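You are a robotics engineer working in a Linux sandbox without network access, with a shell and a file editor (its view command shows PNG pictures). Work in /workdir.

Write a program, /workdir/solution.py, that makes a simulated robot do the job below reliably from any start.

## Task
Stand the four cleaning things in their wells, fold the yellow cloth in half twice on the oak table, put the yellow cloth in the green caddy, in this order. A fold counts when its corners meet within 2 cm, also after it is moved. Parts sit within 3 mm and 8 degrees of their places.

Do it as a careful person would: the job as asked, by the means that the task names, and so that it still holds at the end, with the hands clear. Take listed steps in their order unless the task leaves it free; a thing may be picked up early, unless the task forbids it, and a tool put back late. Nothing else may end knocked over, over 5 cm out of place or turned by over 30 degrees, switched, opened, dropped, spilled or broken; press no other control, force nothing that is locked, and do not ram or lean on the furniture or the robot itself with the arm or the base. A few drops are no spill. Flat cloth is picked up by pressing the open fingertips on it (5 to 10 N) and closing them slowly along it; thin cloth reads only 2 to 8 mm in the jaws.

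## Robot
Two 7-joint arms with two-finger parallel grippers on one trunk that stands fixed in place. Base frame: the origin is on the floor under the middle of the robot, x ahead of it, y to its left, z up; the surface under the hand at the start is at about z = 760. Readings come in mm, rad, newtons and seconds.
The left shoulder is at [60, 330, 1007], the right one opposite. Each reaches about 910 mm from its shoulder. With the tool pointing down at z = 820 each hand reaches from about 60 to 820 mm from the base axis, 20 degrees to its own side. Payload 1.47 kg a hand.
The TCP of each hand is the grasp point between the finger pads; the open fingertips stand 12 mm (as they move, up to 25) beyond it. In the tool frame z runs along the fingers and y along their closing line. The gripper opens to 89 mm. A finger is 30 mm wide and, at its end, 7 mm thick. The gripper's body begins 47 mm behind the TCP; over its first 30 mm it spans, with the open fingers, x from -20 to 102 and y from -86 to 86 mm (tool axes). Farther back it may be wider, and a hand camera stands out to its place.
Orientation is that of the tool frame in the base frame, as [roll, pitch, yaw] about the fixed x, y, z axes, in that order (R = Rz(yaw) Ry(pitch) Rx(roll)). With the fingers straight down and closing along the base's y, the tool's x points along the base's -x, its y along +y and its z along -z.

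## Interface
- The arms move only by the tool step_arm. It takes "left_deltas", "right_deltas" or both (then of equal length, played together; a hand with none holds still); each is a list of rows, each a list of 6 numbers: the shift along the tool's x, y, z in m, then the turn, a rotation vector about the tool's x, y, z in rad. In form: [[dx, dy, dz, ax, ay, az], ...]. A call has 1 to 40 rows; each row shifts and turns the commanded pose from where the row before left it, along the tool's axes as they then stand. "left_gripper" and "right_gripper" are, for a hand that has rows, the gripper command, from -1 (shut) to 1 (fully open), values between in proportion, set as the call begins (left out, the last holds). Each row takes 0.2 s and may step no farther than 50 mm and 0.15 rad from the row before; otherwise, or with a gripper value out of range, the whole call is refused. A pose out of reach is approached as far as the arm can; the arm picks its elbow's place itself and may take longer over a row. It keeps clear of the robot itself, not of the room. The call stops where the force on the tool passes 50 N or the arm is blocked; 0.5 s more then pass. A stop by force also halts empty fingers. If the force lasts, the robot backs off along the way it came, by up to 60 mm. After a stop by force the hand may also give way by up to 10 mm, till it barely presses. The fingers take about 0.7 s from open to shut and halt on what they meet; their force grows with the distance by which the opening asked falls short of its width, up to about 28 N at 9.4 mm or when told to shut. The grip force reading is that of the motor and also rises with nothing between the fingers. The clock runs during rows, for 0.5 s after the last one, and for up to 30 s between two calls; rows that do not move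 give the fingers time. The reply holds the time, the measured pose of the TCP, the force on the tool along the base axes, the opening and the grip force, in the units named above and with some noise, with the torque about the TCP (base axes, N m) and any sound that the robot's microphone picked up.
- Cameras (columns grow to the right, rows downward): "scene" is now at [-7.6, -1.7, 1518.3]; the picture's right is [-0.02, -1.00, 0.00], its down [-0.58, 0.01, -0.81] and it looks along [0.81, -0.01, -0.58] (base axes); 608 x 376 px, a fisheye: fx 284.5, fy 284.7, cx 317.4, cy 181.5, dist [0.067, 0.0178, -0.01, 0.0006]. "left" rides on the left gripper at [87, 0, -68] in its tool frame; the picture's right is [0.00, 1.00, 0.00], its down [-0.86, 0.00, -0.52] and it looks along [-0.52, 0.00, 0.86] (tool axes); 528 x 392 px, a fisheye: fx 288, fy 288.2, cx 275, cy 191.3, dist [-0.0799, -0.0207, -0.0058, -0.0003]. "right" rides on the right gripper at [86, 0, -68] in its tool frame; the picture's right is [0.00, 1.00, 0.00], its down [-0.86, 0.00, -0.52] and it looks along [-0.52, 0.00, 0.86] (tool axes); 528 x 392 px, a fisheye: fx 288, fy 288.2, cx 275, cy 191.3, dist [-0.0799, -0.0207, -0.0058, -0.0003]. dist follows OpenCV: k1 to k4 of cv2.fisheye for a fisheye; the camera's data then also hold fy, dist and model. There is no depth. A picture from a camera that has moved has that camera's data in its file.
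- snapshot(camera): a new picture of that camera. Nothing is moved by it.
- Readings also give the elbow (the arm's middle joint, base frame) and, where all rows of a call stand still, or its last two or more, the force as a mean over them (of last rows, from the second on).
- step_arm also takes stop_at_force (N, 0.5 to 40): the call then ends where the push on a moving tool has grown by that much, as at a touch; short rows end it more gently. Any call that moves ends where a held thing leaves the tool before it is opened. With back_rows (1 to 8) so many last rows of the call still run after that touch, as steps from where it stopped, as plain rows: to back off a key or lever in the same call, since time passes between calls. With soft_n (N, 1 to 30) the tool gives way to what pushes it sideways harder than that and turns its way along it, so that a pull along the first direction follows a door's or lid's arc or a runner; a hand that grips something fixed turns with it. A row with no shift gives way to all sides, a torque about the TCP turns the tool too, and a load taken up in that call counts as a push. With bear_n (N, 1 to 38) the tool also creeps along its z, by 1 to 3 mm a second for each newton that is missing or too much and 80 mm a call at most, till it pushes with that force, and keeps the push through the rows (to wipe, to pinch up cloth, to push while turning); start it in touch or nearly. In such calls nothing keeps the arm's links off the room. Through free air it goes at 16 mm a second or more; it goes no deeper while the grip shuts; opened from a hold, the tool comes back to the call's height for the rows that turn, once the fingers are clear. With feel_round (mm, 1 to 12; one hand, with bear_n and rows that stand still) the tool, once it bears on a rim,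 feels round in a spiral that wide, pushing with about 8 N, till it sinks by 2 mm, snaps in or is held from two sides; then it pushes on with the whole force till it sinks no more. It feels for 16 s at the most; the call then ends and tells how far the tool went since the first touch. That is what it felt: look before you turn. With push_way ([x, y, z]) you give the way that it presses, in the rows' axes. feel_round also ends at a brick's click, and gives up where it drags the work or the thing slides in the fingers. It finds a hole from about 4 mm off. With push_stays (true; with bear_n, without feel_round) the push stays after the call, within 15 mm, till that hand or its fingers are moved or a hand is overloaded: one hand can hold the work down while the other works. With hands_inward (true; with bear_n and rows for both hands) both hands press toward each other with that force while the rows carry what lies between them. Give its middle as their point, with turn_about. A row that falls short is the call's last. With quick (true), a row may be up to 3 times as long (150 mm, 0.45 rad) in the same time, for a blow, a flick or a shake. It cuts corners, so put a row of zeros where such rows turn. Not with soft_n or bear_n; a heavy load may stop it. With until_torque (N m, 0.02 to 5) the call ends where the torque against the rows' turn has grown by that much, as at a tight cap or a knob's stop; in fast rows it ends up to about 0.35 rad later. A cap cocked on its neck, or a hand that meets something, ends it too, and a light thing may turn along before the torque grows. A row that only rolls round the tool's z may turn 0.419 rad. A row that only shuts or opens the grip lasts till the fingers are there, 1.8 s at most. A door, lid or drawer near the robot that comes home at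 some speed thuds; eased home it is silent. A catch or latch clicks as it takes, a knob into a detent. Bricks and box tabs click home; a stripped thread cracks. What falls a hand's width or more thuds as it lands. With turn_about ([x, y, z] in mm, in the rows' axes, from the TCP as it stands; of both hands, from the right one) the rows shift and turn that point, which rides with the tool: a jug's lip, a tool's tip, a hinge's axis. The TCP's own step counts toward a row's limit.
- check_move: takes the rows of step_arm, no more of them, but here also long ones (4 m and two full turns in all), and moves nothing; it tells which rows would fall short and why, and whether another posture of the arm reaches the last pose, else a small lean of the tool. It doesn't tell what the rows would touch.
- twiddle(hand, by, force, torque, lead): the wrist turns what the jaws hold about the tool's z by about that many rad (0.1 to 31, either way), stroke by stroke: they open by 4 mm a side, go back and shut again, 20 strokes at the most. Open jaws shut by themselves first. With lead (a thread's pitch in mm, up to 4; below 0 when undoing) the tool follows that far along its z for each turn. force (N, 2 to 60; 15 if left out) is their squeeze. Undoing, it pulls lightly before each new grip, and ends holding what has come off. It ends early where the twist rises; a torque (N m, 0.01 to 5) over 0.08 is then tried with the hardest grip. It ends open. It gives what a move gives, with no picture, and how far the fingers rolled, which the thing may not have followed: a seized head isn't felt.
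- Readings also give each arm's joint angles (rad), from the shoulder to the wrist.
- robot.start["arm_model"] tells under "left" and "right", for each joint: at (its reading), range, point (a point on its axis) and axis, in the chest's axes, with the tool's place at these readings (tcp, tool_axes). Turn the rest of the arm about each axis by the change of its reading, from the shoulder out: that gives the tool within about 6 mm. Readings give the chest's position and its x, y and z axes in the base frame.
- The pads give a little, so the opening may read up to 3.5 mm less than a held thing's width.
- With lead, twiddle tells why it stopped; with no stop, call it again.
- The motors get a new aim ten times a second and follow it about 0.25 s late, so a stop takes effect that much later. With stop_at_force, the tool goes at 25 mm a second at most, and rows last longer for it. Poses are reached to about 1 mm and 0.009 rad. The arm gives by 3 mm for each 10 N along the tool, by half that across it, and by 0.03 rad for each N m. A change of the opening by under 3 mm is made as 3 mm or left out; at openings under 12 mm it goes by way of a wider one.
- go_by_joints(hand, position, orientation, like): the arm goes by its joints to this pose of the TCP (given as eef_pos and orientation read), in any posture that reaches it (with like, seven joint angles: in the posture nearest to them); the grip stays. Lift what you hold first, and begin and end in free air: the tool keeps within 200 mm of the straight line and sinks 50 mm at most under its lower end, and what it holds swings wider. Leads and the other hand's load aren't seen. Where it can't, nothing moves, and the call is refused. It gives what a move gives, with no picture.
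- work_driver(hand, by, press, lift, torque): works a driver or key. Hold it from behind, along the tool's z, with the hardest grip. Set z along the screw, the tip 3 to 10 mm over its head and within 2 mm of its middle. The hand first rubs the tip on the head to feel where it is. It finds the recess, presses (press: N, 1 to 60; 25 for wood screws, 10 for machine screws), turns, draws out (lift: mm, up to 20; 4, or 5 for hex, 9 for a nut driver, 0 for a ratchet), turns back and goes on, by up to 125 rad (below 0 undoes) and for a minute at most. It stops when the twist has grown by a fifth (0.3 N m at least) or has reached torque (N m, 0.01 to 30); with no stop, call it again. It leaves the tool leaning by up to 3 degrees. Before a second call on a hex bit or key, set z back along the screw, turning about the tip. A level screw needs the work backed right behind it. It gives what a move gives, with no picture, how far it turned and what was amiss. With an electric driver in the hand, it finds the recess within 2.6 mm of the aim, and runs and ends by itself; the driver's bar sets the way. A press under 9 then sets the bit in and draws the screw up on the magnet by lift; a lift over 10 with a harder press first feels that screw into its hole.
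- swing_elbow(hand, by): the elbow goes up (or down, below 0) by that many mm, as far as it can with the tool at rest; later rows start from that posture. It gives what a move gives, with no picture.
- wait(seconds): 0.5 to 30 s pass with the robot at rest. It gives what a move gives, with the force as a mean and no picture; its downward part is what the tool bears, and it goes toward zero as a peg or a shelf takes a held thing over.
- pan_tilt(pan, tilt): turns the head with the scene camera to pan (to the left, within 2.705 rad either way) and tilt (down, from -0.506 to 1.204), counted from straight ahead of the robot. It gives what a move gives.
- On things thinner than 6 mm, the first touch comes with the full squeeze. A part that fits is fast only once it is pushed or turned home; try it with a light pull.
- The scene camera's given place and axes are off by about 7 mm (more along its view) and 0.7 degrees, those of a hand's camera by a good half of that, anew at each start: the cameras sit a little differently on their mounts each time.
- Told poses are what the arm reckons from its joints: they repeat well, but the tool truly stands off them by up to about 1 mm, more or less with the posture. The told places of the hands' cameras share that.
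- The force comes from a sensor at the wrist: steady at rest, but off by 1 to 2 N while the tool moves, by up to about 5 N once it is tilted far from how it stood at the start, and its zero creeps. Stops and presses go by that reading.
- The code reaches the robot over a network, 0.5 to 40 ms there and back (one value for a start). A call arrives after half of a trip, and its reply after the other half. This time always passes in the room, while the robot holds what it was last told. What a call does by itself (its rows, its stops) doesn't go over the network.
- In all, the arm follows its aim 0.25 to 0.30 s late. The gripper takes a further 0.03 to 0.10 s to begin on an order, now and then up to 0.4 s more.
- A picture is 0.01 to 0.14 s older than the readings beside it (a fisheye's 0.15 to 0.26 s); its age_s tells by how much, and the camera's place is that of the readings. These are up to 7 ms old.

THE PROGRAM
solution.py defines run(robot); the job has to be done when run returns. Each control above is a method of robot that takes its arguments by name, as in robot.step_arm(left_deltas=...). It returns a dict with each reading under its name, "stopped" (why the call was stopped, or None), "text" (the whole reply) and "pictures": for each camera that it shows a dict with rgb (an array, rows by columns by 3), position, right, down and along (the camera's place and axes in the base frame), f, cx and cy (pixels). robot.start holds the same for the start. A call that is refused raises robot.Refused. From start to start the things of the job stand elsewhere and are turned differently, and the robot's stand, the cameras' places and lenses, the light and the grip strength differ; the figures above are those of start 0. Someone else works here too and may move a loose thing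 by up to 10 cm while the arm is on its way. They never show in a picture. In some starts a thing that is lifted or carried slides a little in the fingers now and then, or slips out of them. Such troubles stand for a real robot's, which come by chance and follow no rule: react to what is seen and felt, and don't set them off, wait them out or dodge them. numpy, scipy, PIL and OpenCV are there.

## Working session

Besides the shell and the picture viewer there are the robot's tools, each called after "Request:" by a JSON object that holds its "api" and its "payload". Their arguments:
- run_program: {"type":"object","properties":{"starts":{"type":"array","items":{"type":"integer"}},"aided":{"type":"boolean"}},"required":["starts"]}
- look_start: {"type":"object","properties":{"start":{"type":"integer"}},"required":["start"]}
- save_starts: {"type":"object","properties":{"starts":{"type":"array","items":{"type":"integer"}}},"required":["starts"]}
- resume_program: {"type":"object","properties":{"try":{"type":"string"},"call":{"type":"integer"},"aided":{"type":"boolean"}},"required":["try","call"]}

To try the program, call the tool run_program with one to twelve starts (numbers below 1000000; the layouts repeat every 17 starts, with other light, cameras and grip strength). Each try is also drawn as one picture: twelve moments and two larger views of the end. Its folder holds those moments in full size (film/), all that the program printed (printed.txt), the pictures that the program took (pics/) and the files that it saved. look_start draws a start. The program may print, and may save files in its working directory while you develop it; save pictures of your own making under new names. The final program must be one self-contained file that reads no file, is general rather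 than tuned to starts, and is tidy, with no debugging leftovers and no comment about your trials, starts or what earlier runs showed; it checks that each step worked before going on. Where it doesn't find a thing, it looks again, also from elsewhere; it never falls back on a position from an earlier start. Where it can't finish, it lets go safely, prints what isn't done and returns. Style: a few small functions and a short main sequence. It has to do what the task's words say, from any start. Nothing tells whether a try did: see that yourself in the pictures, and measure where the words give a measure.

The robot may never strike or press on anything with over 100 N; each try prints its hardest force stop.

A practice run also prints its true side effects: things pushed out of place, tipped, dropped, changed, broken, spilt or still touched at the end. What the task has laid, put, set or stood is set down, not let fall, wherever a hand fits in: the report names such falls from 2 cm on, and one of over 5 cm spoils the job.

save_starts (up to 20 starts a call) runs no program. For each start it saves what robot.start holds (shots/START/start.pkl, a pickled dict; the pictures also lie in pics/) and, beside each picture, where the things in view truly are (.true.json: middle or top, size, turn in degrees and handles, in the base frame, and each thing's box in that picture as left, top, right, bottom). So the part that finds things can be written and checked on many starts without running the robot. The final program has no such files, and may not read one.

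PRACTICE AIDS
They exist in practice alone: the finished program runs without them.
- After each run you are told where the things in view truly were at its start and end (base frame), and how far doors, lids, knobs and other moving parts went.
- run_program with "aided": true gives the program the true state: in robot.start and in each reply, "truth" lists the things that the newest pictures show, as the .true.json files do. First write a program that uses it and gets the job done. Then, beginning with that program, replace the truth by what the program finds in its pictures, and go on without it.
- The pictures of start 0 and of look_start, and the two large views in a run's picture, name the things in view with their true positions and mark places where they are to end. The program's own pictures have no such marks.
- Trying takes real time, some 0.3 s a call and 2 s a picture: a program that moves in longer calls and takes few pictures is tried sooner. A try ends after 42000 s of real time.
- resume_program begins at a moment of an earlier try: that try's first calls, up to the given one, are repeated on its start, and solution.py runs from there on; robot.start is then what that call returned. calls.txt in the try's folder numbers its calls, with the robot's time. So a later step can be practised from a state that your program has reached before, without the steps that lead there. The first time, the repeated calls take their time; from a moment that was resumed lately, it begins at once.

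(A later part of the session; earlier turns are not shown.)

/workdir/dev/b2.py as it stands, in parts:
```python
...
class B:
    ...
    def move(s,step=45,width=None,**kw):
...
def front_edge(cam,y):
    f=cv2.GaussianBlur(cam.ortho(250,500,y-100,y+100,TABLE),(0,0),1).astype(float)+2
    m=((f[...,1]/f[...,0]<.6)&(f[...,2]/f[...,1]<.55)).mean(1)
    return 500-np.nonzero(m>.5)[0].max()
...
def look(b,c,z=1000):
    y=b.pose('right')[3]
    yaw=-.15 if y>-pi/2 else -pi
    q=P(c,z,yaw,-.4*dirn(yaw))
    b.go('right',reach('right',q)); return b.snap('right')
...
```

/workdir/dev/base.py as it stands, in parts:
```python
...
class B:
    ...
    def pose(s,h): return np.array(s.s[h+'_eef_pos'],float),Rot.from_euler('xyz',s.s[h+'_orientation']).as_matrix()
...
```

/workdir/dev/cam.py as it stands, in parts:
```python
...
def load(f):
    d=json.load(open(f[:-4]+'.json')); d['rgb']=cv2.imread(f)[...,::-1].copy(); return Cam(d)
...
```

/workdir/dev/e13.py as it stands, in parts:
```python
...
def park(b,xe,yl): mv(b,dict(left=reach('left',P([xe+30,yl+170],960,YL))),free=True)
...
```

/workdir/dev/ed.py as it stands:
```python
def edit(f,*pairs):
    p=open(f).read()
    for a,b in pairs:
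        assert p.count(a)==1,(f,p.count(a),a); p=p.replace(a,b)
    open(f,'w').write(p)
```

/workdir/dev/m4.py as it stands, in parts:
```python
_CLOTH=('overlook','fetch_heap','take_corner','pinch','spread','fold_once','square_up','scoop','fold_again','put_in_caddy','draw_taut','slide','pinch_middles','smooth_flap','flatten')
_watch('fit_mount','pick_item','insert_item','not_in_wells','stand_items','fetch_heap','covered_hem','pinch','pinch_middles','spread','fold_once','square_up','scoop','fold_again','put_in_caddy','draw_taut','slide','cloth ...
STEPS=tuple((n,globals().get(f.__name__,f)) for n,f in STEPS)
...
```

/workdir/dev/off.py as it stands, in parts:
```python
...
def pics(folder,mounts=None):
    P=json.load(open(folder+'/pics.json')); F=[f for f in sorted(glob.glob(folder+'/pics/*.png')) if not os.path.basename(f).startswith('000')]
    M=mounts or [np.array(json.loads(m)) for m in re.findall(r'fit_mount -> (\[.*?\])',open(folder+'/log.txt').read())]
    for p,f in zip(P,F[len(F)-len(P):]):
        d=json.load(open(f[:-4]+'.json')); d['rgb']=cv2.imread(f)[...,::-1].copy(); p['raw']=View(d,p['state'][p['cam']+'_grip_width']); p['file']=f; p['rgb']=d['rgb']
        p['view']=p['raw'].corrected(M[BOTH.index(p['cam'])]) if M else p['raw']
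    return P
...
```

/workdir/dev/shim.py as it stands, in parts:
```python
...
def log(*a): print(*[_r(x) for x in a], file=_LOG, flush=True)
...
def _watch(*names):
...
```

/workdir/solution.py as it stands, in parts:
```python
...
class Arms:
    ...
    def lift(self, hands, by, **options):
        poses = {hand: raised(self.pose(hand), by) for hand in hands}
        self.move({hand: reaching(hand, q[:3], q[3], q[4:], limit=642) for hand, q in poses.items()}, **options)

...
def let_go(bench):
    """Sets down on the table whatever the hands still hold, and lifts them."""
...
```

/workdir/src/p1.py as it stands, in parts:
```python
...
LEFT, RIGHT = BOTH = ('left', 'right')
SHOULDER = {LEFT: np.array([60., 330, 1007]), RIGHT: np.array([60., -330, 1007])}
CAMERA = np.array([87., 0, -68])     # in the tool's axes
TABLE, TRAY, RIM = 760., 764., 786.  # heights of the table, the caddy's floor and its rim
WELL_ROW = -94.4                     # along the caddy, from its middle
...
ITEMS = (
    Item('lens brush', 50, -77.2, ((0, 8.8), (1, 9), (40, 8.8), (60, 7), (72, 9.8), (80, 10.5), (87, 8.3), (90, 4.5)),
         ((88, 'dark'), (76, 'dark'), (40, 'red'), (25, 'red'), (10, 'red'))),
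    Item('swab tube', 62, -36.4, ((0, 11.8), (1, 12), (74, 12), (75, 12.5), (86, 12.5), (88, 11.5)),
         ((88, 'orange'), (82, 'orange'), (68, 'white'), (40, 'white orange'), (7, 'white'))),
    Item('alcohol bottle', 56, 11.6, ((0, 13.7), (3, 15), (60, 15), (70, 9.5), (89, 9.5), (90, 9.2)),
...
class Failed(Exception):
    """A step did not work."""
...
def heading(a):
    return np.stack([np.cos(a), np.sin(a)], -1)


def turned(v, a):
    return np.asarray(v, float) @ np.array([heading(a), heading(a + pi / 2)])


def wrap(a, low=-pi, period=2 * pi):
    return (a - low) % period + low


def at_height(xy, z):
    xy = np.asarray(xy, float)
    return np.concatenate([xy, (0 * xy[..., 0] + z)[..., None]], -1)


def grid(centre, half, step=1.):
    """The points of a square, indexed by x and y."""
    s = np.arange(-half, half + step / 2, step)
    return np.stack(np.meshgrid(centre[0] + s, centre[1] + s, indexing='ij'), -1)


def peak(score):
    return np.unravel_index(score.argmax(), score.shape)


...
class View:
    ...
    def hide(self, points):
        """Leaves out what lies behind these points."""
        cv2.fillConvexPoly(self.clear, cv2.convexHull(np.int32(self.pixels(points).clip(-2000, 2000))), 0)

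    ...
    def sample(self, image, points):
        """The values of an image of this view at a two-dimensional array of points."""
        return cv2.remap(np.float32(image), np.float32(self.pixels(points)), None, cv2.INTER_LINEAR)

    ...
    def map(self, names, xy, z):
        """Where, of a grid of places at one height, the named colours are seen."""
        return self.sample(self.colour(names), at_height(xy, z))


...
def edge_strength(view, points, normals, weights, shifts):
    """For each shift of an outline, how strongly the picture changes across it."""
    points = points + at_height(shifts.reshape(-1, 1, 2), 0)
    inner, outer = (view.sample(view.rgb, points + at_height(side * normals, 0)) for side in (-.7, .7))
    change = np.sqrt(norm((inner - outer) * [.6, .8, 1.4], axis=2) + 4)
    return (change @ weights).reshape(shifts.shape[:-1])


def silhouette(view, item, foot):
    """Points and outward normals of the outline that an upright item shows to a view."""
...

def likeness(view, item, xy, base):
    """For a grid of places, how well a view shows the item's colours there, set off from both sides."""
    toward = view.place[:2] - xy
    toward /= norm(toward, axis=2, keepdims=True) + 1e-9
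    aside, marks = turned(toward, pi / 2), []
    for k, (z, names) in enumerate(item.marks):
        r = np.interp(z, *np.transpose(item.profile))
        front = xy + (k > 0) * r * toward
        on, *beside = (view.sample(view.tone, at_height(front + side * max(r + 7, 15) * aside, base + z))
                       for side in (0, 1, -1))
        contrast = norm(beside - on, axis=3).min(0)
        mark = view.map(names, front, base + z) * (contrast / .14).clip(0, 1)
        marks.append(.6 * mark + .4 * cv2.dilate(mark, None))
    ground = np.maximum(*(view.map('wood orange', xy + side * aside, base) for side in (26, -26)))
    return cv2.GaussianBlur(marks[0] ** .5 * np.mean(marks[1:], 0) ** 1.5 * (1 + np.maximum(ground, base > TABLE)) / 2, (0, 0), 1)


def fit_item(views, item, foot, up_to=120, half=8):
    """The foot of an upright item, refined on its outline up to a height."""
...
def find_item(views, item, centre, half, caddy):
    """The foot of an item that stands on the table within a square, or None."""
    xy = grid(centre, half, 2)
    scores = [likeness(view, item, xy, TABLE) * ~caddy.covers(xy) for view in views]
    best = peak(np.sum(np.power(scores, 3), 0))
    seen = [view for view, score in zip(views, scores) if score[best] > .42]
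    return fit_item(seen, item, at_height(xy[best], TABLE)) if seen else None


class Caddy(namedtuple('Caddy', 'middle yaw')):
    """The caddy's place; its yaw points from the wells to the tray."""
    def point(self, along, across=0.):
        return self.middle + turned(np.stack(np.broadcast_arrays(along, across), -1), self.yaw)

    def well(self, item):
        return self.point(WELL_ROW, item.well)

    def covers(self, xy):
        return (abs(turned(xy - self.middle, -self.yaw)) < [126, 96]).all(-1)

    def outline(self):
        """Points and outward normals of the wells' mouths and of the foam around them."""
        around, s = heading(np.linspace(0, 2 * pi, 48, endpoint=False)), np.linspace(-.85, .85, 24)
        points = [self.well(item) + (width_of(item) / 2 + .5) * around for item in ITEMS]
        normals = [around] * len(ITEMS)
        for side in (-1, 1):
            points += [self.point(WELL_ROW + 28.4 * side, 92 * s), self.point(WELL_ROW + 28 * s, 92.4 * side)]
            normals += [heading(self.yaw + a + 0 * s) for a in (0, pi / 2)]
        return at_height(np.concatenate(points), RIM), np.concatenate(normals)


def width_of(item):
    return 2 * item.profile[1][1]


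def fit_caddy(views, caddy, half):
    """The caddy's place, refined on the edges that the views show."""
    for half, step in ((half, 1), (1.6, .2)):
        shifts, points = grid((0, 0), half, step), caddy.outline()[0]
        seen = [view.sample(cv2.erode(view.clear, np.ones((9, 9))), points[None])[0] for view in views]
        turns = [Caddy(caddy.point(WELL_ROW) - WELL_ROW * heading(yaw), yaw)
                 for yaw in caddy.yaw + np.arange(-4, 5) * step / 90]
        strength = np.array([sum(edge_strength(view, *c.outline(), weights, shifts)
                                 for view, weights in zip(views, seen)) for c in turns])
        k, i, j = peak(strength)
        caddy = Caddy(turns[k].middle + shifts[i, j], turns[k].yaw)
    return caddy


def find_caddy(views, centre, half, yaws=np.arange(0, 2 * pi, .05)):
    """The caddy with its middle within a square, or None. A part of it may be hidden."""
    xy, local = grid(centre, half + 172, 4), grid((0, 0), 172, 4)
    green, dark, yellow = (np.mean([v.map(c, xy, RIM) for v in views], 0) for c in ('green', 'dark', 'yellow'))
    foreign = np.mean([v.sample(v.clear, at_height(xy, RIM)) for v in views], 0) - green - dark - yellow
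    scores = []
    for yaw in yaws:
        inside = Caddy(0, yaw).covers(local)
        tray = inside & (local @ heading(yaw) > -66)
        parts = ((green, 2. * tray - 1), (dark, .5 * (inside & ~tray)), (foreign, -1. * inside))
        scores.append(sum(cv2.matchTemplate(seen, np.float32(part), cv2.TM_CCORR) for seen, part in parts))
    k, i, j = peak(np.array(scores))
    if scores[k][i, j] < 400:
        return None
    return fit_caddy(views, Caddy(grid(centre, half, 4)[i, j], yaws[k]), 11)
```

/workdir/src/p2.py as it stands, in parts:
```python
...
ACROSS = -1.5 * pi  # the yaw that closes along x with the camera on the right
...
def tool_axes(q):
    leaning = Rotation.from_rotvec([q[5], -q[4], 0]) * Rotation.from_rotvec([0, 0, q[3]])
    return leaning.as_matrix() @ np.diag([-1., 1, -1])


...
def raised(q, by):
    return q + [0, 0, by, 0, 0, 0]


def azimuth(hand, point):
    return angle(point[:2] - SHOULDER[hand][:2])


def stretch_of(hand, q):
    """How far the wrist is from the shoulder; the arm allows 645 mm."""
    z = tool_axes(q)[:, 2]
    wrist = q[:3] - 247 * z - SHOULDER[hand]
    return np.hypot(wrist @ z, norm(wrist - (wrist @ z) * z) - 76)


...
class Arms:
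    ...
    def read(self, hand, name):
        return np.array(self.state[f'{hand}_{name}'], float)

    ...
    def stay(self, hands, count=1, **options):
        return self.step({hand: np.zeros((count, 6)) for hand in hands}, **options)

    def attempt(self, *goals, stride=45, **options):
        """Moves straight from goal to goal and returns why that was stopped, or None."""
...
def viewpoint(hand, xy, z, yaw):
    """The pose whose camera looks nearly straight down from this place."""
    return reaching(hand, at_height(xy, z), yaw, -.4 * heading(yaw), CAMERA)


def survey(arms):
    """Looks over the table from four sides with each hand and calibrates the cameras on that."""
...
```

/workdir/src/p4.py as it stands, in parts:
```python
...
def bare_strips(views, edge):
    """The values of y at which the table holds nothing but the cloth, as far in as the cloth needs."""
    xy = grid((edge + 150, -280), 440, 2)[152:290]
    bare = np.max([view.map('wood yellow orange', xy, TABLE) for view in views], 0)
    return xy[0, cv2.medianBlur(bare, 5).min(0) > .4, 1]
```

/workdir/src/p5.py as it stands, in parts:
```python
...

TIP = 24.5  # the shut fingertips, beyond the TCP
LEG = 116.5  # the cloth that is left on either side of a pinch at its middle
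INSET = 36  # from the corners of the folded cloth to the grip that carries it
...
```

```bash
cd /workdir && for d in runs/05[01]_* runs/043_*; do s=${d##*start}; echo "$((s%17)) $s $(grep -h cloth_lane $d/log.txt | cut -c14-22) $(grep -h '^spread' $d/log.txt | cut -c16-100)"; done | sort -n; ls shots | head -30; ls old
```

```text
0 51  -206.0 c T [[420, -56, 761], [423, -346, 762], [710, -349, 762], [714, -67, 761]] gaps [294, 2
1 52  -221.5 c T [[420, -72, 761], [422, -362, 762], [657, -362, 761], [711, -80, 761]] gaps [291, 2
1 69  -221.4 c T [[424, -69, 761], [426, -361, 763], [662, -367, 761], [708, -91, 761]] gaps [285, 2
1 86  -219.9 c T [[421, -68, 761], [422, -360, 762], [657, -360, 761], [717, -79, 761]] gaps [296, 2
2 70  -300.6 c T [[425, -141, 761], [425, -432, 762], [659, -441, 761], [707, -169, 761]] gaps [283,
2 87  -295.9 c T [[424, -141, 761], [420, -431, 762], [658, -440, 761], [707, -157, 761]] gaps [283,
3 54  -206.0 c T [[367, -58, 759], [371, -349, 761], [606, -347, 761], [661, -58, 761]] gaps [294, 2
4 72  -206.0 c T [[321, -52, 762], [325, -342, 762], [559, -344, 761], [612, -59, 761]] gaps [291, 2
4 89  -206.0 c T [[359, -11, 762], [327, -299, 762], [558, -330, 761], [609, -75, 761]] gaps [258, 2
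5 73  -206.0 c T [[389, -31, 761], [372, -323, 762], [607, -332, 761], [594, -83, 761]] gaps [211, 2
6 57  -229.4 c T [[372, -77, 762], [373, -368, 762], [607, -373, 761], [637, -101, 761]] gaps [266, 
6 91  -226.8 c T [[369, -78, 761], [374, -369, 762], [609, -368, 761], [633, -103, 761]] gaps [265, 
7 58  -250.6 c T [[423, -95, 761], [422, -384, 761], [656, -393, 761], [713, -108, 761]] gaps [290, 
7 92  -250.3 c T [[420, -97, 761], [423, -387, 762], [656, -389, 761], [713, -106, 761]] gaps [293, 
8 76  -206.0 c T [[473, -48, 761], [470, -341, 761], [703, -350, 761], [768, -64, 761]] gaps [295, 2
8 93  -206.0 c T [[470, -55, 761], [471, -344, 761], [752, -353, 761], [761, -60, 761]] gaps [291, 2
9 60  -227.4 c T [[442, -79, 761], [424, -341, 762], [658, -359, 761], [713, -81, 761]] gaps [271, 2
9 77  -226.3 c T [[455, -42, 761], [428, -331, 762], [672, -363, 761], [687, -115, 761]] gaps [243, 
9 94  
10 61  
10 78  -206.0 c T [[419, -51, 760], [421, -340, 761], [660, -345, 761], [704, -69, 761]] gaps [286, 2
10 95  -206.0 c T [[419, -50, 761], [422, -340, 761], [655, -347, 761], [702, -63, 761]] gaps [283, 2
11 62  -206.0 c T [[421, -48, 762], [423, -339, 763], [661, -345, 761], [706, -58, 761]] gaps [285, 2
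11 79  -206.0 c T [[420, -53, 761], [421, -345, 762], [656, -348, 761], [712, -62, 761]] gaps [292, 2
11 96  -206.0 c T [[421, -53, 762], [421, -345, 762], [657, -346, 761], [712, -63, 761]] gaps [291, 2
12 63  -329.8 c T [[426, -167, 762], [421, -460, 762], [657, -466, 761], [718, -185, 761]] gaps [293,
12 80  -331.9 c T [[425, -172, 762], [423, -465, 762], [658, -470, 761], [718, -187, 761]] gaps [293,
12 97  -329.6 c T [[426, -169, 761], [422, -461, 762], [657, -470, 761], [710, -188, 761]] gaps [285,
13 64  -288.1 c T [[372, -137, 761], [372, -428, 762], [617, -427, 761], [666, -152, 761]] gaps [294,
13 81  -288.1 c T [[370, -136, 761], [369, -426, 761], [612, -429, 761], [662, -146, 761]] gaps [292,
13 98  -289.5 c T [[373, -140, 761], [377, -431, 762], [608, -436, 761], [653, -155, 761]] gaps [280,
14 65  -310.4 c T [[372, -160, 761], [374, -450, 762], [616, -454, 761], [646, -181, 761]] gaps [275,
14 82  -307.2 c T [[371, -155, 761], [371, -445, 761], [659, -448, 761], [661, -175, 761]] gaps [291,
14 99  -308.0 c T [[375, -149, 761], [373, -441, 762], [614, -449, 761], [660, -170, 761]] gaps [286,
15 66  -253.3 c T [[424, -95, 761], [427, -388, 761], [659, -391, 761], [717, -106, 761]] gaps [293, 
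16 84  
0
1
10
11
12
13
14
15
16
2
3
4
5
6
7
8
9
src_051
```

```bash
cd /workdir && cat > dev/moved.py <<'E'
import sys,glob,json,numpy as np
for d in sorted(sum([glob.glob(f'runs/{r}_*') for r in sys.argv[1:]],[])):
    try: P=json.load(open(d+'/pics.json'))
    except Exception: continue
    out=[]
    for n in ('lens brush','swab tube','alcohol bottle','screen spray','green caddy','yellow cloth'):
        S=[(p['call'],np.array(p['truth'][n]['centre']),p['where']) for p in P if n in p['truth']]
        if not S: continue
        c0=S[0][1]
        for c,x,w in S:
            if n=='yellow cloth' and 'spread' in w and 'overlook' not in w: break
            if abs(x[2]-c0[2])>3 and n!='yellow cloth': break
            if np.linalg.norm(x[:2]-c0[:2])>15: out.append((n,c,(x-c0)[:2].round().tolist(),w[-1])); break
            if n=='yellow cloth' and 'overlook' in w: break
    if out: print(d,out)
E
python dev/moved.py 029 034 043 050 051; python - <<'E'
import json,glob,numpy as np
for s in range(17):
    T={x['name']:x for f in glob.glob(f'/workdir/shots/{s}/pics/*scene*.true.json') or glob.glob(f'/workdir/shots/{s}/*scene*.true.json') for x in (lambda j:j if isinstance(j,list) else j.get('things',[]))(json.load(open(f)))}
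    if not T: print(s,glob.glob(f'/workdir/shots/{s}/*')); continue
    print(s,'caddy',T.get('green caddy',{}).get('centre'),T.get('green caddy',{}).get('yaw'),[ [round(v) for v in T[n]['centre'][:2]] for n in ('lens brush','swab tube','alcohol bottle','screen spray') if n in T])
E
```

```text
runs/034_start43 [('green caddy', 275, [-17.0, 7.0], 'look_at_caddy')]
0 caddy None -87.0 [[615, 419], [761, 455], [601, 478], [718, 230]]
1 caddy None 74.0 [[592, 329], [521, 478], [471, 366], [745, 388]]
2 caddy None -105.0 [[788, 270], [726, 286], [539, 224], [544, 333]]
3 caddy None -94.0 [[595, 384], [456, 327], [568, 331], [693, 365]]
4 caddy None -90.0 [[696, 388], [456, 377], [397, 371], [701, 235]]
5 caddy None -172.0 [[716, 394], [482, 467], [724, 472], [577, 442]]
6 caddy None -98.0 [[695, 321], [550, 303], [500, 369], [402, 386]]
7 caddy None -94.0 [[610, 215], [778, 268], [568, 318], [697, 237]]
8 caddy None -86.0 [[742, 324], [537, 500], [735, 457], [625, 379]]
9 caddy None -104.0 [[748, 409], [493, 274], [564, 286], [508, 404]]
10 caddy None -91.0 [[691, 222], [567, 341], [712, 151], [729, 434]]
11 caddy None 114.0 [[683, 392], [781, 446], [600, 359], [506, 408]]
12 caddy None -81.0 [[669, 215], [536, 206], [546, 352], [751, 321]]
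13 caddy None -89.0 [[687, 153], [584, 246], [774, 129], [439, 278]]
14 caddy None 180.0 [[645, 172], [701, 206], [561, 195], [444, 238]]
15 caddy None -87.0 [[802, 322], [761, 267], [567, 255], [623, 341]]
16 caddy None -90.0 [[657, 381], [737, 303], [572, 388], [722, 419]]
```

```bash
cd /workdir && python - <<'E'
import json
P=json.load(open('runs/051_start94/pics.json'))
print(P[-1]['truth']['alcohol bottle']); print(P[-1]['truth']['green caddy']); print(P[-1]['truth']['lens brush'])
E
cat lg.py; cat dev/raw.py
```

```text
{'name': 'alcohol bottle', 'centre': [614.0, 70.0, 779.0], 'size': [30.0, 30.0, 90.0], 'yaw': 14.0, 'tilt': 90, 'foot_top_z': [758.0, 800.0]}
{'name': 'green caddy', 'centre': [589.0, 88.0, 773.0], 'size': [252.0, 192.0, 26.0], 'yaw': -104.0, 'tilt': 0, 'foot_top_z': [760.0, 786.0]}
{'name': 'lens brush', 'centre': [536.0, 198.0, 809.0], 'size': [21.0, 21.0, 90.0], 'yaw': -157.0, 'tilt': 0, 'foot_top_z': [764.0, 854.0]}
import sys,re,glob
for f in sorted(glob.glob(f'runs/{int(sys.argv[1]):03d}_start*/log.txt')):
    if len(sys.argv)>3 and f.split('start')[1].split('/')[0] not in sys.argv[3:]: continue
    print('==',f.split('/')[1])
    for l in open(f):
        l=re.sub(r' wall \d+| -> None|\.0\b','',l.rstrip()).replace(', ',',').replace("'",'')
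        if len(sys.argv)>2 and not re.search(sys.argv[2],l): continue
        print(l[:210])
exec(open('/workdir/dev/off.py').read())
# raw.py run regex cols scale starts...
ims=[]; z=float(sys.argv[4])
for d in sorted(glob.glob(f'runs/{int(sys.argv[1]):03d}_start*')):
    if sys.argv[5:] and d.split('start')[1] not in sys.argv[5:]: continue
    for p in later(d):
        if not re.search(sys.argv[2],' '.join(p['where'])+' '+p['cam']): continue
        im=p['rgb']*(150/max(30,np.percentile(p['rgb'][...,0],70))); im=cv2.resize(np.uint8(np.clip(im,0,255)),None,fx=z,fy=z,interpolation=cv2.INTER_AREA)
        cv2.putText(im,f"{d.split('start')[1]} c{p['call']} {p['cam'][0]}",(3,14),0,.5,(255,255,255)); ims.append(im)
sheet(ims,int(sys.argv[3]))
```

```bash
cd /workdir && python - <<'E'
exec(open('dev/ed.py').read())
edit('src/p1.py',
('''def likeness(view, item, xy, base):
    """For a grid of places, how well a view shows the item's colours there, set off from both sides."""
    toward = view.place[:2] - xy
    toward /= norm(toward, axis=2, keepdims=True) + 1e-9
    aside, marks = turned(toward, pi / 2), []
    for k, (z, names) in enumerate(item.marks):
        r = np.interp(z, *np.transpose(item.profile))
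        front = xy + (k > 0) * r * toward
        on, *beside = (view.sample(view.tone, at_height(front + side * max(r + 7, 15) * aside, base + z))
                       for side in (0, 1, -1))
        contrast = norm(beside - on, axis=3).min(0)
        mark = view.map(names, front, base + z) * (contrast / .14).clip(0, 1)
        marks.append(.6 * mark + .4 * cv2.dilate(mark, None))
    ground''','''def radius_of(item, height):
    return np.interp(height, *np.transpose(item.profile))


def width_of(item):
    return 2 * item.profile[1][1]


def mark_seen(view, names, xy, z, aside):
    """For a grid of places, how well a view shows the named colours there, set off from both sides."""
    on, *beside = (view.sample(view.tone, at_height(xy + side * aside, z)) for side in (0, 1, -1))
    mark = view.map(names, xy, z) * (norm(beside - on, axis=3).min(0) / .14).clip(0, 1)
    return .6 * mark + .4 * cv2.dilate(mark, None)


def likeness(view, item, xy, base):
    """For a grid of places, how well a view shows the item standing there."""
    toward = view.place[:2] - xy
    toward /= norm(toward, axis=2, keepdims=True) + 1e-9
    aside = turned(toward, pi / 2)
    marks = [mark_seen(view, names, xy + (k > 0) * radius_of(item, z) * toward, base + z, max(radius_of(item, z) + 7, 15) * aside)
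             for k, (z, names) in enumerate(item.marks)]
    ground'''),
('''    """The foot of an item that stands on the table within a square, or None."""
    xy = grid(centre, half, 2)
    scores = [likeness(view, item, xy, TABLE) * ~caddy.covers(xy) for view in views]
    best = peak(np.sum(np.power(scores, 3), 0))
    seen = [view for view, score in zip(views, scores) if score[best] > .42]
    return fit_item(seen, item, at_height(xy[best], TABLE)) if seen else None
''','''    """The foot of an item that stands on the table or in the tray within a square, or None."""
    xy = grid(centre, half, 2)
    base = np.where(caddy.covers(xy), TRAY, TABLE)
    scores = [likeness(view, item, xy, base) * (caddy.in_tray(xy) | ~caddy.covers(xy)) for view in views]
    best = peak(np.sum(np.power(scores, 3), 0))
    seen = [view for view, score in zip(views, scores) if score[best] > .42]
    return fit_item(seen, item, at_height(xy[best], base[best])) if seen else None


def find_fallen(views, item, centre, half):
    """Where within a square an item lies on its side, by its grip, and which way its top points; or None."""
    def score(view, way):
        top, *rest = (mark_seen(view, names, xy + (z - item.grip) * heading(way), level, (radius_of(item, z) + 7) * heading(way + pi / 2))
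                      for z, names in item.marks[1:])
        return cv2.GaussianBlur(top ** .5 * np.mean(rest, 0) ** 1.5, (0, 0), 1)

    def strength(view, way):
        z = np.linspace(2, item.profile[-1][0] - 2, 30)
        sides = [np.column_stack([z - item.grip, side * radius_of(item, z)]) for side in (1, -1)]
        points = at_height(xy[i, j] + turned(np.concatenate(sides), way), level)
        return edge_strength(view, points, heading(way + pi / 2), np.ones(60), turned(across, way))
    xy, ways, level = grid(centre, half, 3), np.arange(0, 2 * pi, .15), TRAY + width_of(item) / 2
    scores = np.array([np.prod([score(view, way) for view in views], 0) for way in ways]) ** (1 / len(views))
    k, i, j = peak(scores)
    if scores[k, i, j] < .35:
        return None
    ways, across = ways[k] + np.arange(-.24, .25, .03), np.outer(np.arange(-8, 8.5, .5), [0, 1])
    k, n = peak(np.array([sum(strength(view, way) for view in views) for way in ways]))
    return xy[i, j] + turned(across[n], ways[k]), ways[k]
'''),
('''    def outline(self):''','''    def in_tray(self, xy):
        return self.covers(xy) & ((xy - self.middle) @ heading(self.yaw) > -66)

    def outline(self):'''),
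('''def width_of(item):
    return 2 * item.profile[1][1]


def fit_caddy''','''def fit_caddy'''),
('''        inside = Caddy(0, yaw).covers(local)
        tray = inside & (local @ heading(yaw) > -66)
''','''        inside, tray = Caddy(0, yaw).covers(local), Caddy(0, yaw).in_tray(local)
'''))
E
cat > src/p3.py <<'E'


# ---------------------------------------------------------------- the cleaning things

CRUISE = 890  # a height that clears all four things
LOOKOUTS = tuple(itertools.product((520, 700), (420, 220, 20)))


class Bench:
    """What has been seen of the table: its front edge, its bare part, the caddy, the items' feet and the cloth."""

    def __init__(self, arms):
        self.arms = arms
        self.edge = self.bare = self.lane = self.cloth = self.view = self.caddy = self.feet = None

    def look_over(self):
        views = survey(self.arms)
        self.arms.park(RIGHT)
        self.arms.park(LEFT)
        self.edge = front_edge(views)
        self.bare = bare_strips(views, self.edge)
        self.cloth = (self.edge + 160, -250)
        self.caddy = find_caddy(views, (580, 100), 260) or self.search_caddy()
        self.feet = {item: find_item(views[:4], item, (620, 300), 320, self.caddy) for item in ITEMS}

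    def look_down(self, xy, z=1110, yaw=-pi):
        self.arms.move({LEFT: viewpoint(LEFT, xy, z, yaw)}, opening=0)
        return self.arms.look(LEFT)

    def search_caddy(self):
        for place in LOOKOUTS:
            caddy = find_caddy([self.look_down(place)], place, 220)
            if caddy:
                return caddy
        raise Failed('the caddy is nowhere to be seen')

    def follow_caddy(self, view, doubt=6):
        """Notes where the caddy is now and tells whether it has been moved."""
        before = self.caddy
        found = find_caddy([view], before.middle, 120, before.yaw + np.arange(-10, 11) * .05) or before
        moved = norm(found.point(WELL_ROW) - before.point(WELL_ROW)) > 20
        self.caddy = found if moved else fit_caddy([view], before, doubt)
        return moved

    def worth(self, item, q):
        """How good a pose is for holding the item, by the room among the others, the reach and the wrist's turn."""
        others = {other: foot for other, foot in self.feet.items() if other != item and foot is not None}
        excess = max(0, *(stretch_of(LEFT, raised(q, by)) - 638 for by in (0, 60)))
        return room_for_hand(q, width_of(item) + 20, others) - 3 * excess - 2 * abs(q[3] + pi - azimuth(LEFT, q))

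    def best_grip(self, item, xy, z, lean):
        """The best of the poses in which the left hand holds the item at this place with this lean."""
        yaws = azimuth(LEFT, xy) - pi + np.linspace(-2.4, 2.4, 33)
        return max((slanted(xy, z, yaw, lean) for yaw in yaws), key=lambda q: self.worth(item, q))


def slanted(xy, z, yaw, lean):
    """The pose that leans about its closing line, so that its camera rises."""
    return pose((*xy[:2], z), yaw, -lean * heading(yaw))


def room_for_hand(q, opening, feet):
    """The gap that the hand and its line of sight, coming down to this pose, leave to the items on these feet."""
    gaps = [25]
    for item, foot in feet.items():
        axis = foot + np.outer(np.arange(item.profile[-1][0], -100, -8), [0, 0, 1])
        x, y, z = ((axis - q[:3]) @ tool_axes(q)).T
        across = abs(y) - np.interp(-z, [-25, 0, 40], [opening / 2 + 10, opening / 2 + 25, 86])
        along = np.maximum(-20 - x, x - np.where(z < -38, 105, 20))
        gaps.extend((np.hypot(across.clip(0), along.clip(0)) - width_of(item) / 2)[z < 35])
        gaps.append(np.hypot(x[0] - np.clip(x[0], 0, 60), y[0]) / 2)
    return min(gaps)


def above(q, z):
    """The pose at another height, drawn in toward the left shoulder if the arm needs it."""
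    q = raised(q, z - q[2])
    while stretch_of(LEFT, q) > 638:
        q[:2] -= 3 * heading(azimuth(LEFT, q))
    return q


def in_jaws(arms, item):
    return abs(arms.read(LEFT, 'grip_width') - width_of(item) + 1) < 3


def carry_over(arms, item, start, end):
    """Grips a lying item in one pose and sets it down in another."""
    arms.move({LEFT: above(start, CRUISE + 50)}, {LEFT: above(start, start[2] + 60)}, opening=width_of(item) + 20)
    if arms.attempt({LEFT: start}, stride=4, stop_at_force=5):
        arms.attempt({LEFT: raised(arms.pose(LEFT), 5)})
    arms.stay([LEFT], opening=0)
    arms.move({LEFT: above(start, start[2] + 60)}, {LEFT: above(start, CRUISE + 60)}, stride=25)
    if arms.read(LEFT, 'grip_width') > 10:
        arms.move({LEFT: above(end, CRUISE + 60)}, {LEFT: above(end, end[2] + 50)}, stride=30)
        arms.attempt({LEFT: raised(end, -8)}, stride=2.5, stop_at_force=3)
        arms.stay([LEFT], opening=width_of(item) + 20)
        arms.move({LEFT: above(end, end[2] + 60)}, {LEFT: above(end, CRUISE + 50)}, stride=25)


def raise_fallen(bench, item, xy, way):
    """Sets a fallen item on its foot with a slanting hand, or first lays it into the tray, where that hand has room."""
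    def over(xy, floor, yaw, lean):
        return slanted(xy, floor + 2 + TIP * np.cos(lean) + 15 * np.sin(abs(lean)), wrap(yaw, azimuth(LEFT, xy) - 2 * pi), lean)

    def transfer(flip, lean):
        return over(xy, TRAY if bench.caddy.covers(xy) else TABLE, way + flip, lean), over(tray, TRAY, ready + flip, lean)
    tray = bench.caddy.point(40)
    ready = bench.best_grip(item, tray, TRAY + 28, 1)[3]
    if norm(xy - tray) < 30 and abs(wrap(way - ready)) < .3:
        poses = over(xy, TRAY, way, 1), bench.best_grip(item, tray, TRAY + item.grip, 1 - pi / 2)
    else:
        poses = max((transfer(flip, lean) for flip in (0, pi) for lean in (0, .25, -.25, .5)),
                    key=lambda poses: sum(bench.worth(item, q) - 4 * norm(q[4:]) for q in poses))
    carry_over(bench.arms, item, *poses)


def locate(bench, item):
    """Searches for an item, from where the hand is, and stands it up if it has fallen. Returns its foot."""
    places = [bench.arms.pose(LEFT)[:2], *LOOKOUTS]
    for _ in range(20):
        place = places.pop(0)
        views = [bench.look_down(np.add(place, aside)) for aside in (-35, 35)]
        fallen = find_fallen(views, item, place, 180)
        if fallen and norm(fallen[0] - place) > 50:
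            places.insert(0, fallen[0])
        elif fallen:
            bench.follow_caddy(bench.look_down(bench.caddy.point(0)))
            raise_fallen(bench, item, *fallen)
            places = [bench.arms.pose(LEFT)[:2], *LOOKOUTS]
        elif (foot := find_item(views, item, place, 200, bench.caddy)) is not None:
            return foot
        if not places:
            raise Failed(f'the {item.name} is nowhere to be seen')
    raise Failed(f'the {item.name} cannot be stood up')


def pick_item(bench, item):
    """Grips the item where it stands now and lifts it. Returns the hand's lean and the grip's height."""
    def grips(lean):
        return [bench.best_grip(item, xy, z + item.grip, lean) for xy, z in ((foot, foot[2]), (bench.caddy.well(item), TRAY))]
    arms = bench.arms
    for _ in range(6):
        if bench.feet[item] is None:
            bench.feet[item] = locate(bench, item)
        foot = bench.feet[item]
        lean = max((0, .15, .3, .45), key=lambda lean: sum(bench.worth(item, q) for q in grips(lean)) - 30 * lean)
        grip = grips(lean)[0]
        arms.move({LEFT: above(grip, CRUISE + 30)}, opening=width_of(item) + 20)
        bench.feet[item] = seen = find_item([arms.look(LEFT)], item, foot, 120, bench.caddy)
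        if seen is None or norm(seen - foot) > 8:
            continue
        grip[:3] += seen - foot
        arms.move({LEFT: above(grip, seen[2] + item.profile[-1][0] + 35)})
        if not arms.attempt({LEFT: grip}, stride=5, stop_at_force=8):
            arms.stay([LEFT], opening=0)
        height = arms.pose(LEFT)[2] - seen[2]
        if not in_jaws(arms, item):
            arms.stay([LEFT], opening=width_of(item) + 20)
        arms.move({LEFT: raised(grip, 40)}, {LEFT: above(grip, CRUISE + item.grip)}, stride=30)
        if in_jaws(arms, item):
            return lean, height
    raise Failed(f'the {item.name} cannot be picked up')


def insert_item(bench, item, lean, height):
    """Lowers the held item into its well, aiming by one picture of both, and lets go. Ends early if it slips out."""
    arms = bench.arms

    def carrying(xy, z):
        return {LEFT: above(slanted(xy, 0, yaw, lean), z + height)}

    def look_past_item(doubt):
        view, foot = arms.look(LEFT), arms.pose(LEFT)[:3] - [0, 0, height]
        seen = fit_item([view], item, foot, 25, 4)
        view.hide(silhouette(view, item, seen)[0])
        return bench.follow_caddy(view, doubt), (foot - seen)[:2]

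    for miss in ((0, 0), (0, 0), (0, 0), (1.2, 0), (-1.2, 0), (0, 1.2), (0, -1.2), (2.4, 0), (-2.4, 0)):
        yaw = bench.best_grip(item, bench.caddy.well(item), TRAY + item.grip, lean)[3]
        arms.move(carrying(bench.caddy.point(-40), CRUISE + 30))
        look_past_item(6)
        if not in_jaws(arms, item):
            return
        arms.move(*(carrying(bench.caddy.well(item), z) for z in (CRUISE, RIM + 14)), stride=30)
        moved, offset = look_past_item(2)
        aim = bench.caddy.well(item) + offset + turned(miss, yaw)
        if in_jaws(arms, item) and not moved:
            arms.attempt(carrying(aim, RIM + 8), carrying(aim, TRAY - 5), stride=2.5, stop_at_force=4)
            if arms.pose(LEFT)[2] < TRAY + height + 8:
                break
            height = arms.pose(LEFT)[2] - RIM
        arms.move(carrying(arms.pose(LEFT), CRUISE))
    else:
        arms.move(carrying(bench.feet[item], CRUISE))
        raise Failed(f'the {item.name} does not go into its well')
    arms.stay([LEFT], opening=width_of(item) + 14)
    arms.move({LEFT: raised(arms.pose(LEFT), 60)}, {LEFT: above(arms.pose(LEFT), CRUISE + 30)}, stride=25)


def look_at_caddy(bench, yaw=ACROSS):
    view = bench.look_down(bench.caddy.point(0), yaw=yaw)
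    bench.follow_caddy(view)
    return view


def in_well(bench, item):
    """Tells whether the item is seen in its well, from any of three sides."""
    views = (look_at_caddy(bench, yaw) for yaw in (-pi, ACROSS, -pi / 2))
    return any(likeness(view, item, grid(bench.caddy.well(item), 12, 2), TRAY).max() > .27 for view in views)


def stand_item(bench, item):
    for _ in range(3):
        insert_item(bench, item, *pick_item(bench, item))
        if in_well(bench, item):
            bench.feet[item] = at_height(bench.caddy.well(item), TRAY)
            return
        bench.feet[item] = None
    raise Failed(f'the {item.name} does not stay in its well')


def stand_items(bench):
    """Stands the items in their wells, from the well nearest to the left shoulder outward."""
    for item in sorted(ITEMS, key=lambda item: norm(bench.caddy.well(item) - SHOULDER[LEFT][:2])):
        stand_item(bench, item)
    bench.arms.park(LEFT)
E
python - <<'E'
exec(open('/workdir/dev/ed.py').read())
edit('/workdir/src/p5.py',("TIP = 24.5  # the shut fingertips, beyond the TCP\n",""))
edit('/workdir/src/p1.py',("TABLE, TRAY, RIM","TIP = 24.5                           # the shut fingertips, beyond the TCP\nTABLE, TRAY, RIM"))
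E
python --version
```

```text
Python 3.13.15
```

```bash
cd /workdir && sed -i "s/'not_in_wells','stand_items'/'in_well','stand_items'/" dev/m4.py && cat > dev/m7.py <<'E'
# items only; every item is let fall once on its way, to exercise the recovery
STEPS=STEPS[:2]; _rng=np.random.default_rng(); _dropped=set(); _ins=insert_item
def insert_item(bench,item,lean,height):
    if item in _dropped: return _ins(bench,item,lean,height)
    _dropped.add(item); a=bench.arms; q=a.pose(LEFT); u=_rng.uniform()
    yaw=bench.best_grip(item,bench.caddy.well(item),TRAY+item.grip,lean)[3]
    g=above(slanted(bench.caddy.point(-40),0,yaw,lean),CRUISE+30+height); w=above(slanted(bench.caddy.well(item),0,yaw,lean),RIM+14+height)
    if u<.45: s=_rng.uniform(0,.9); a.move({LEFT:q+s*(g-q)}); a.attempt({LEFT:q+(s+.1)*(g-q)},opening=width_of(item)+6); kind='way%.1f'%s
    elif u<.75: a.move({LEFT:g}); a.attempt({LEFT:g+[*_rng.normal(0,5,2),0,0,0,0]},opening=width_of(item)+6); kind='tray'
    else: s=_rng.uniform(0,1); t=raised(w,(1-s)*104); a.move({LEFT:g},{LEFT:above(w,CRUISE+height)},{LEFT:t}); a.attempt({LEFT:t+[*_rng.normal(0,3,2),0,0,0,0]},opening=width_of(item)+6); kind='well%.1f'%s
    a.stay([LEFT],4,opening=0); a.lift([LEFT],20); log('DROP',item,kind,a.pose(LEFT)[:3])
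_si=stand_item
def stand_item(bench,item):
    try: _si(bench,item)
    except Failed: 
        let_go(bench)
_watch('find_fallen','carry_over','locate','raise_fallen')
_tr7=_truth
def _truth(n,a):
    it=[x for x in a if isinstance(x,Item)]
    return _tr7(n,a)+([_T[it[0].name]['yaw']] if it else [])
E
cat src/p?.py dev/shim.py dev/m4.py dev/m7.py > solution.py; python -c "import ast;ast.parse(open('solution.py').read())"
```

```text
(no output)
```

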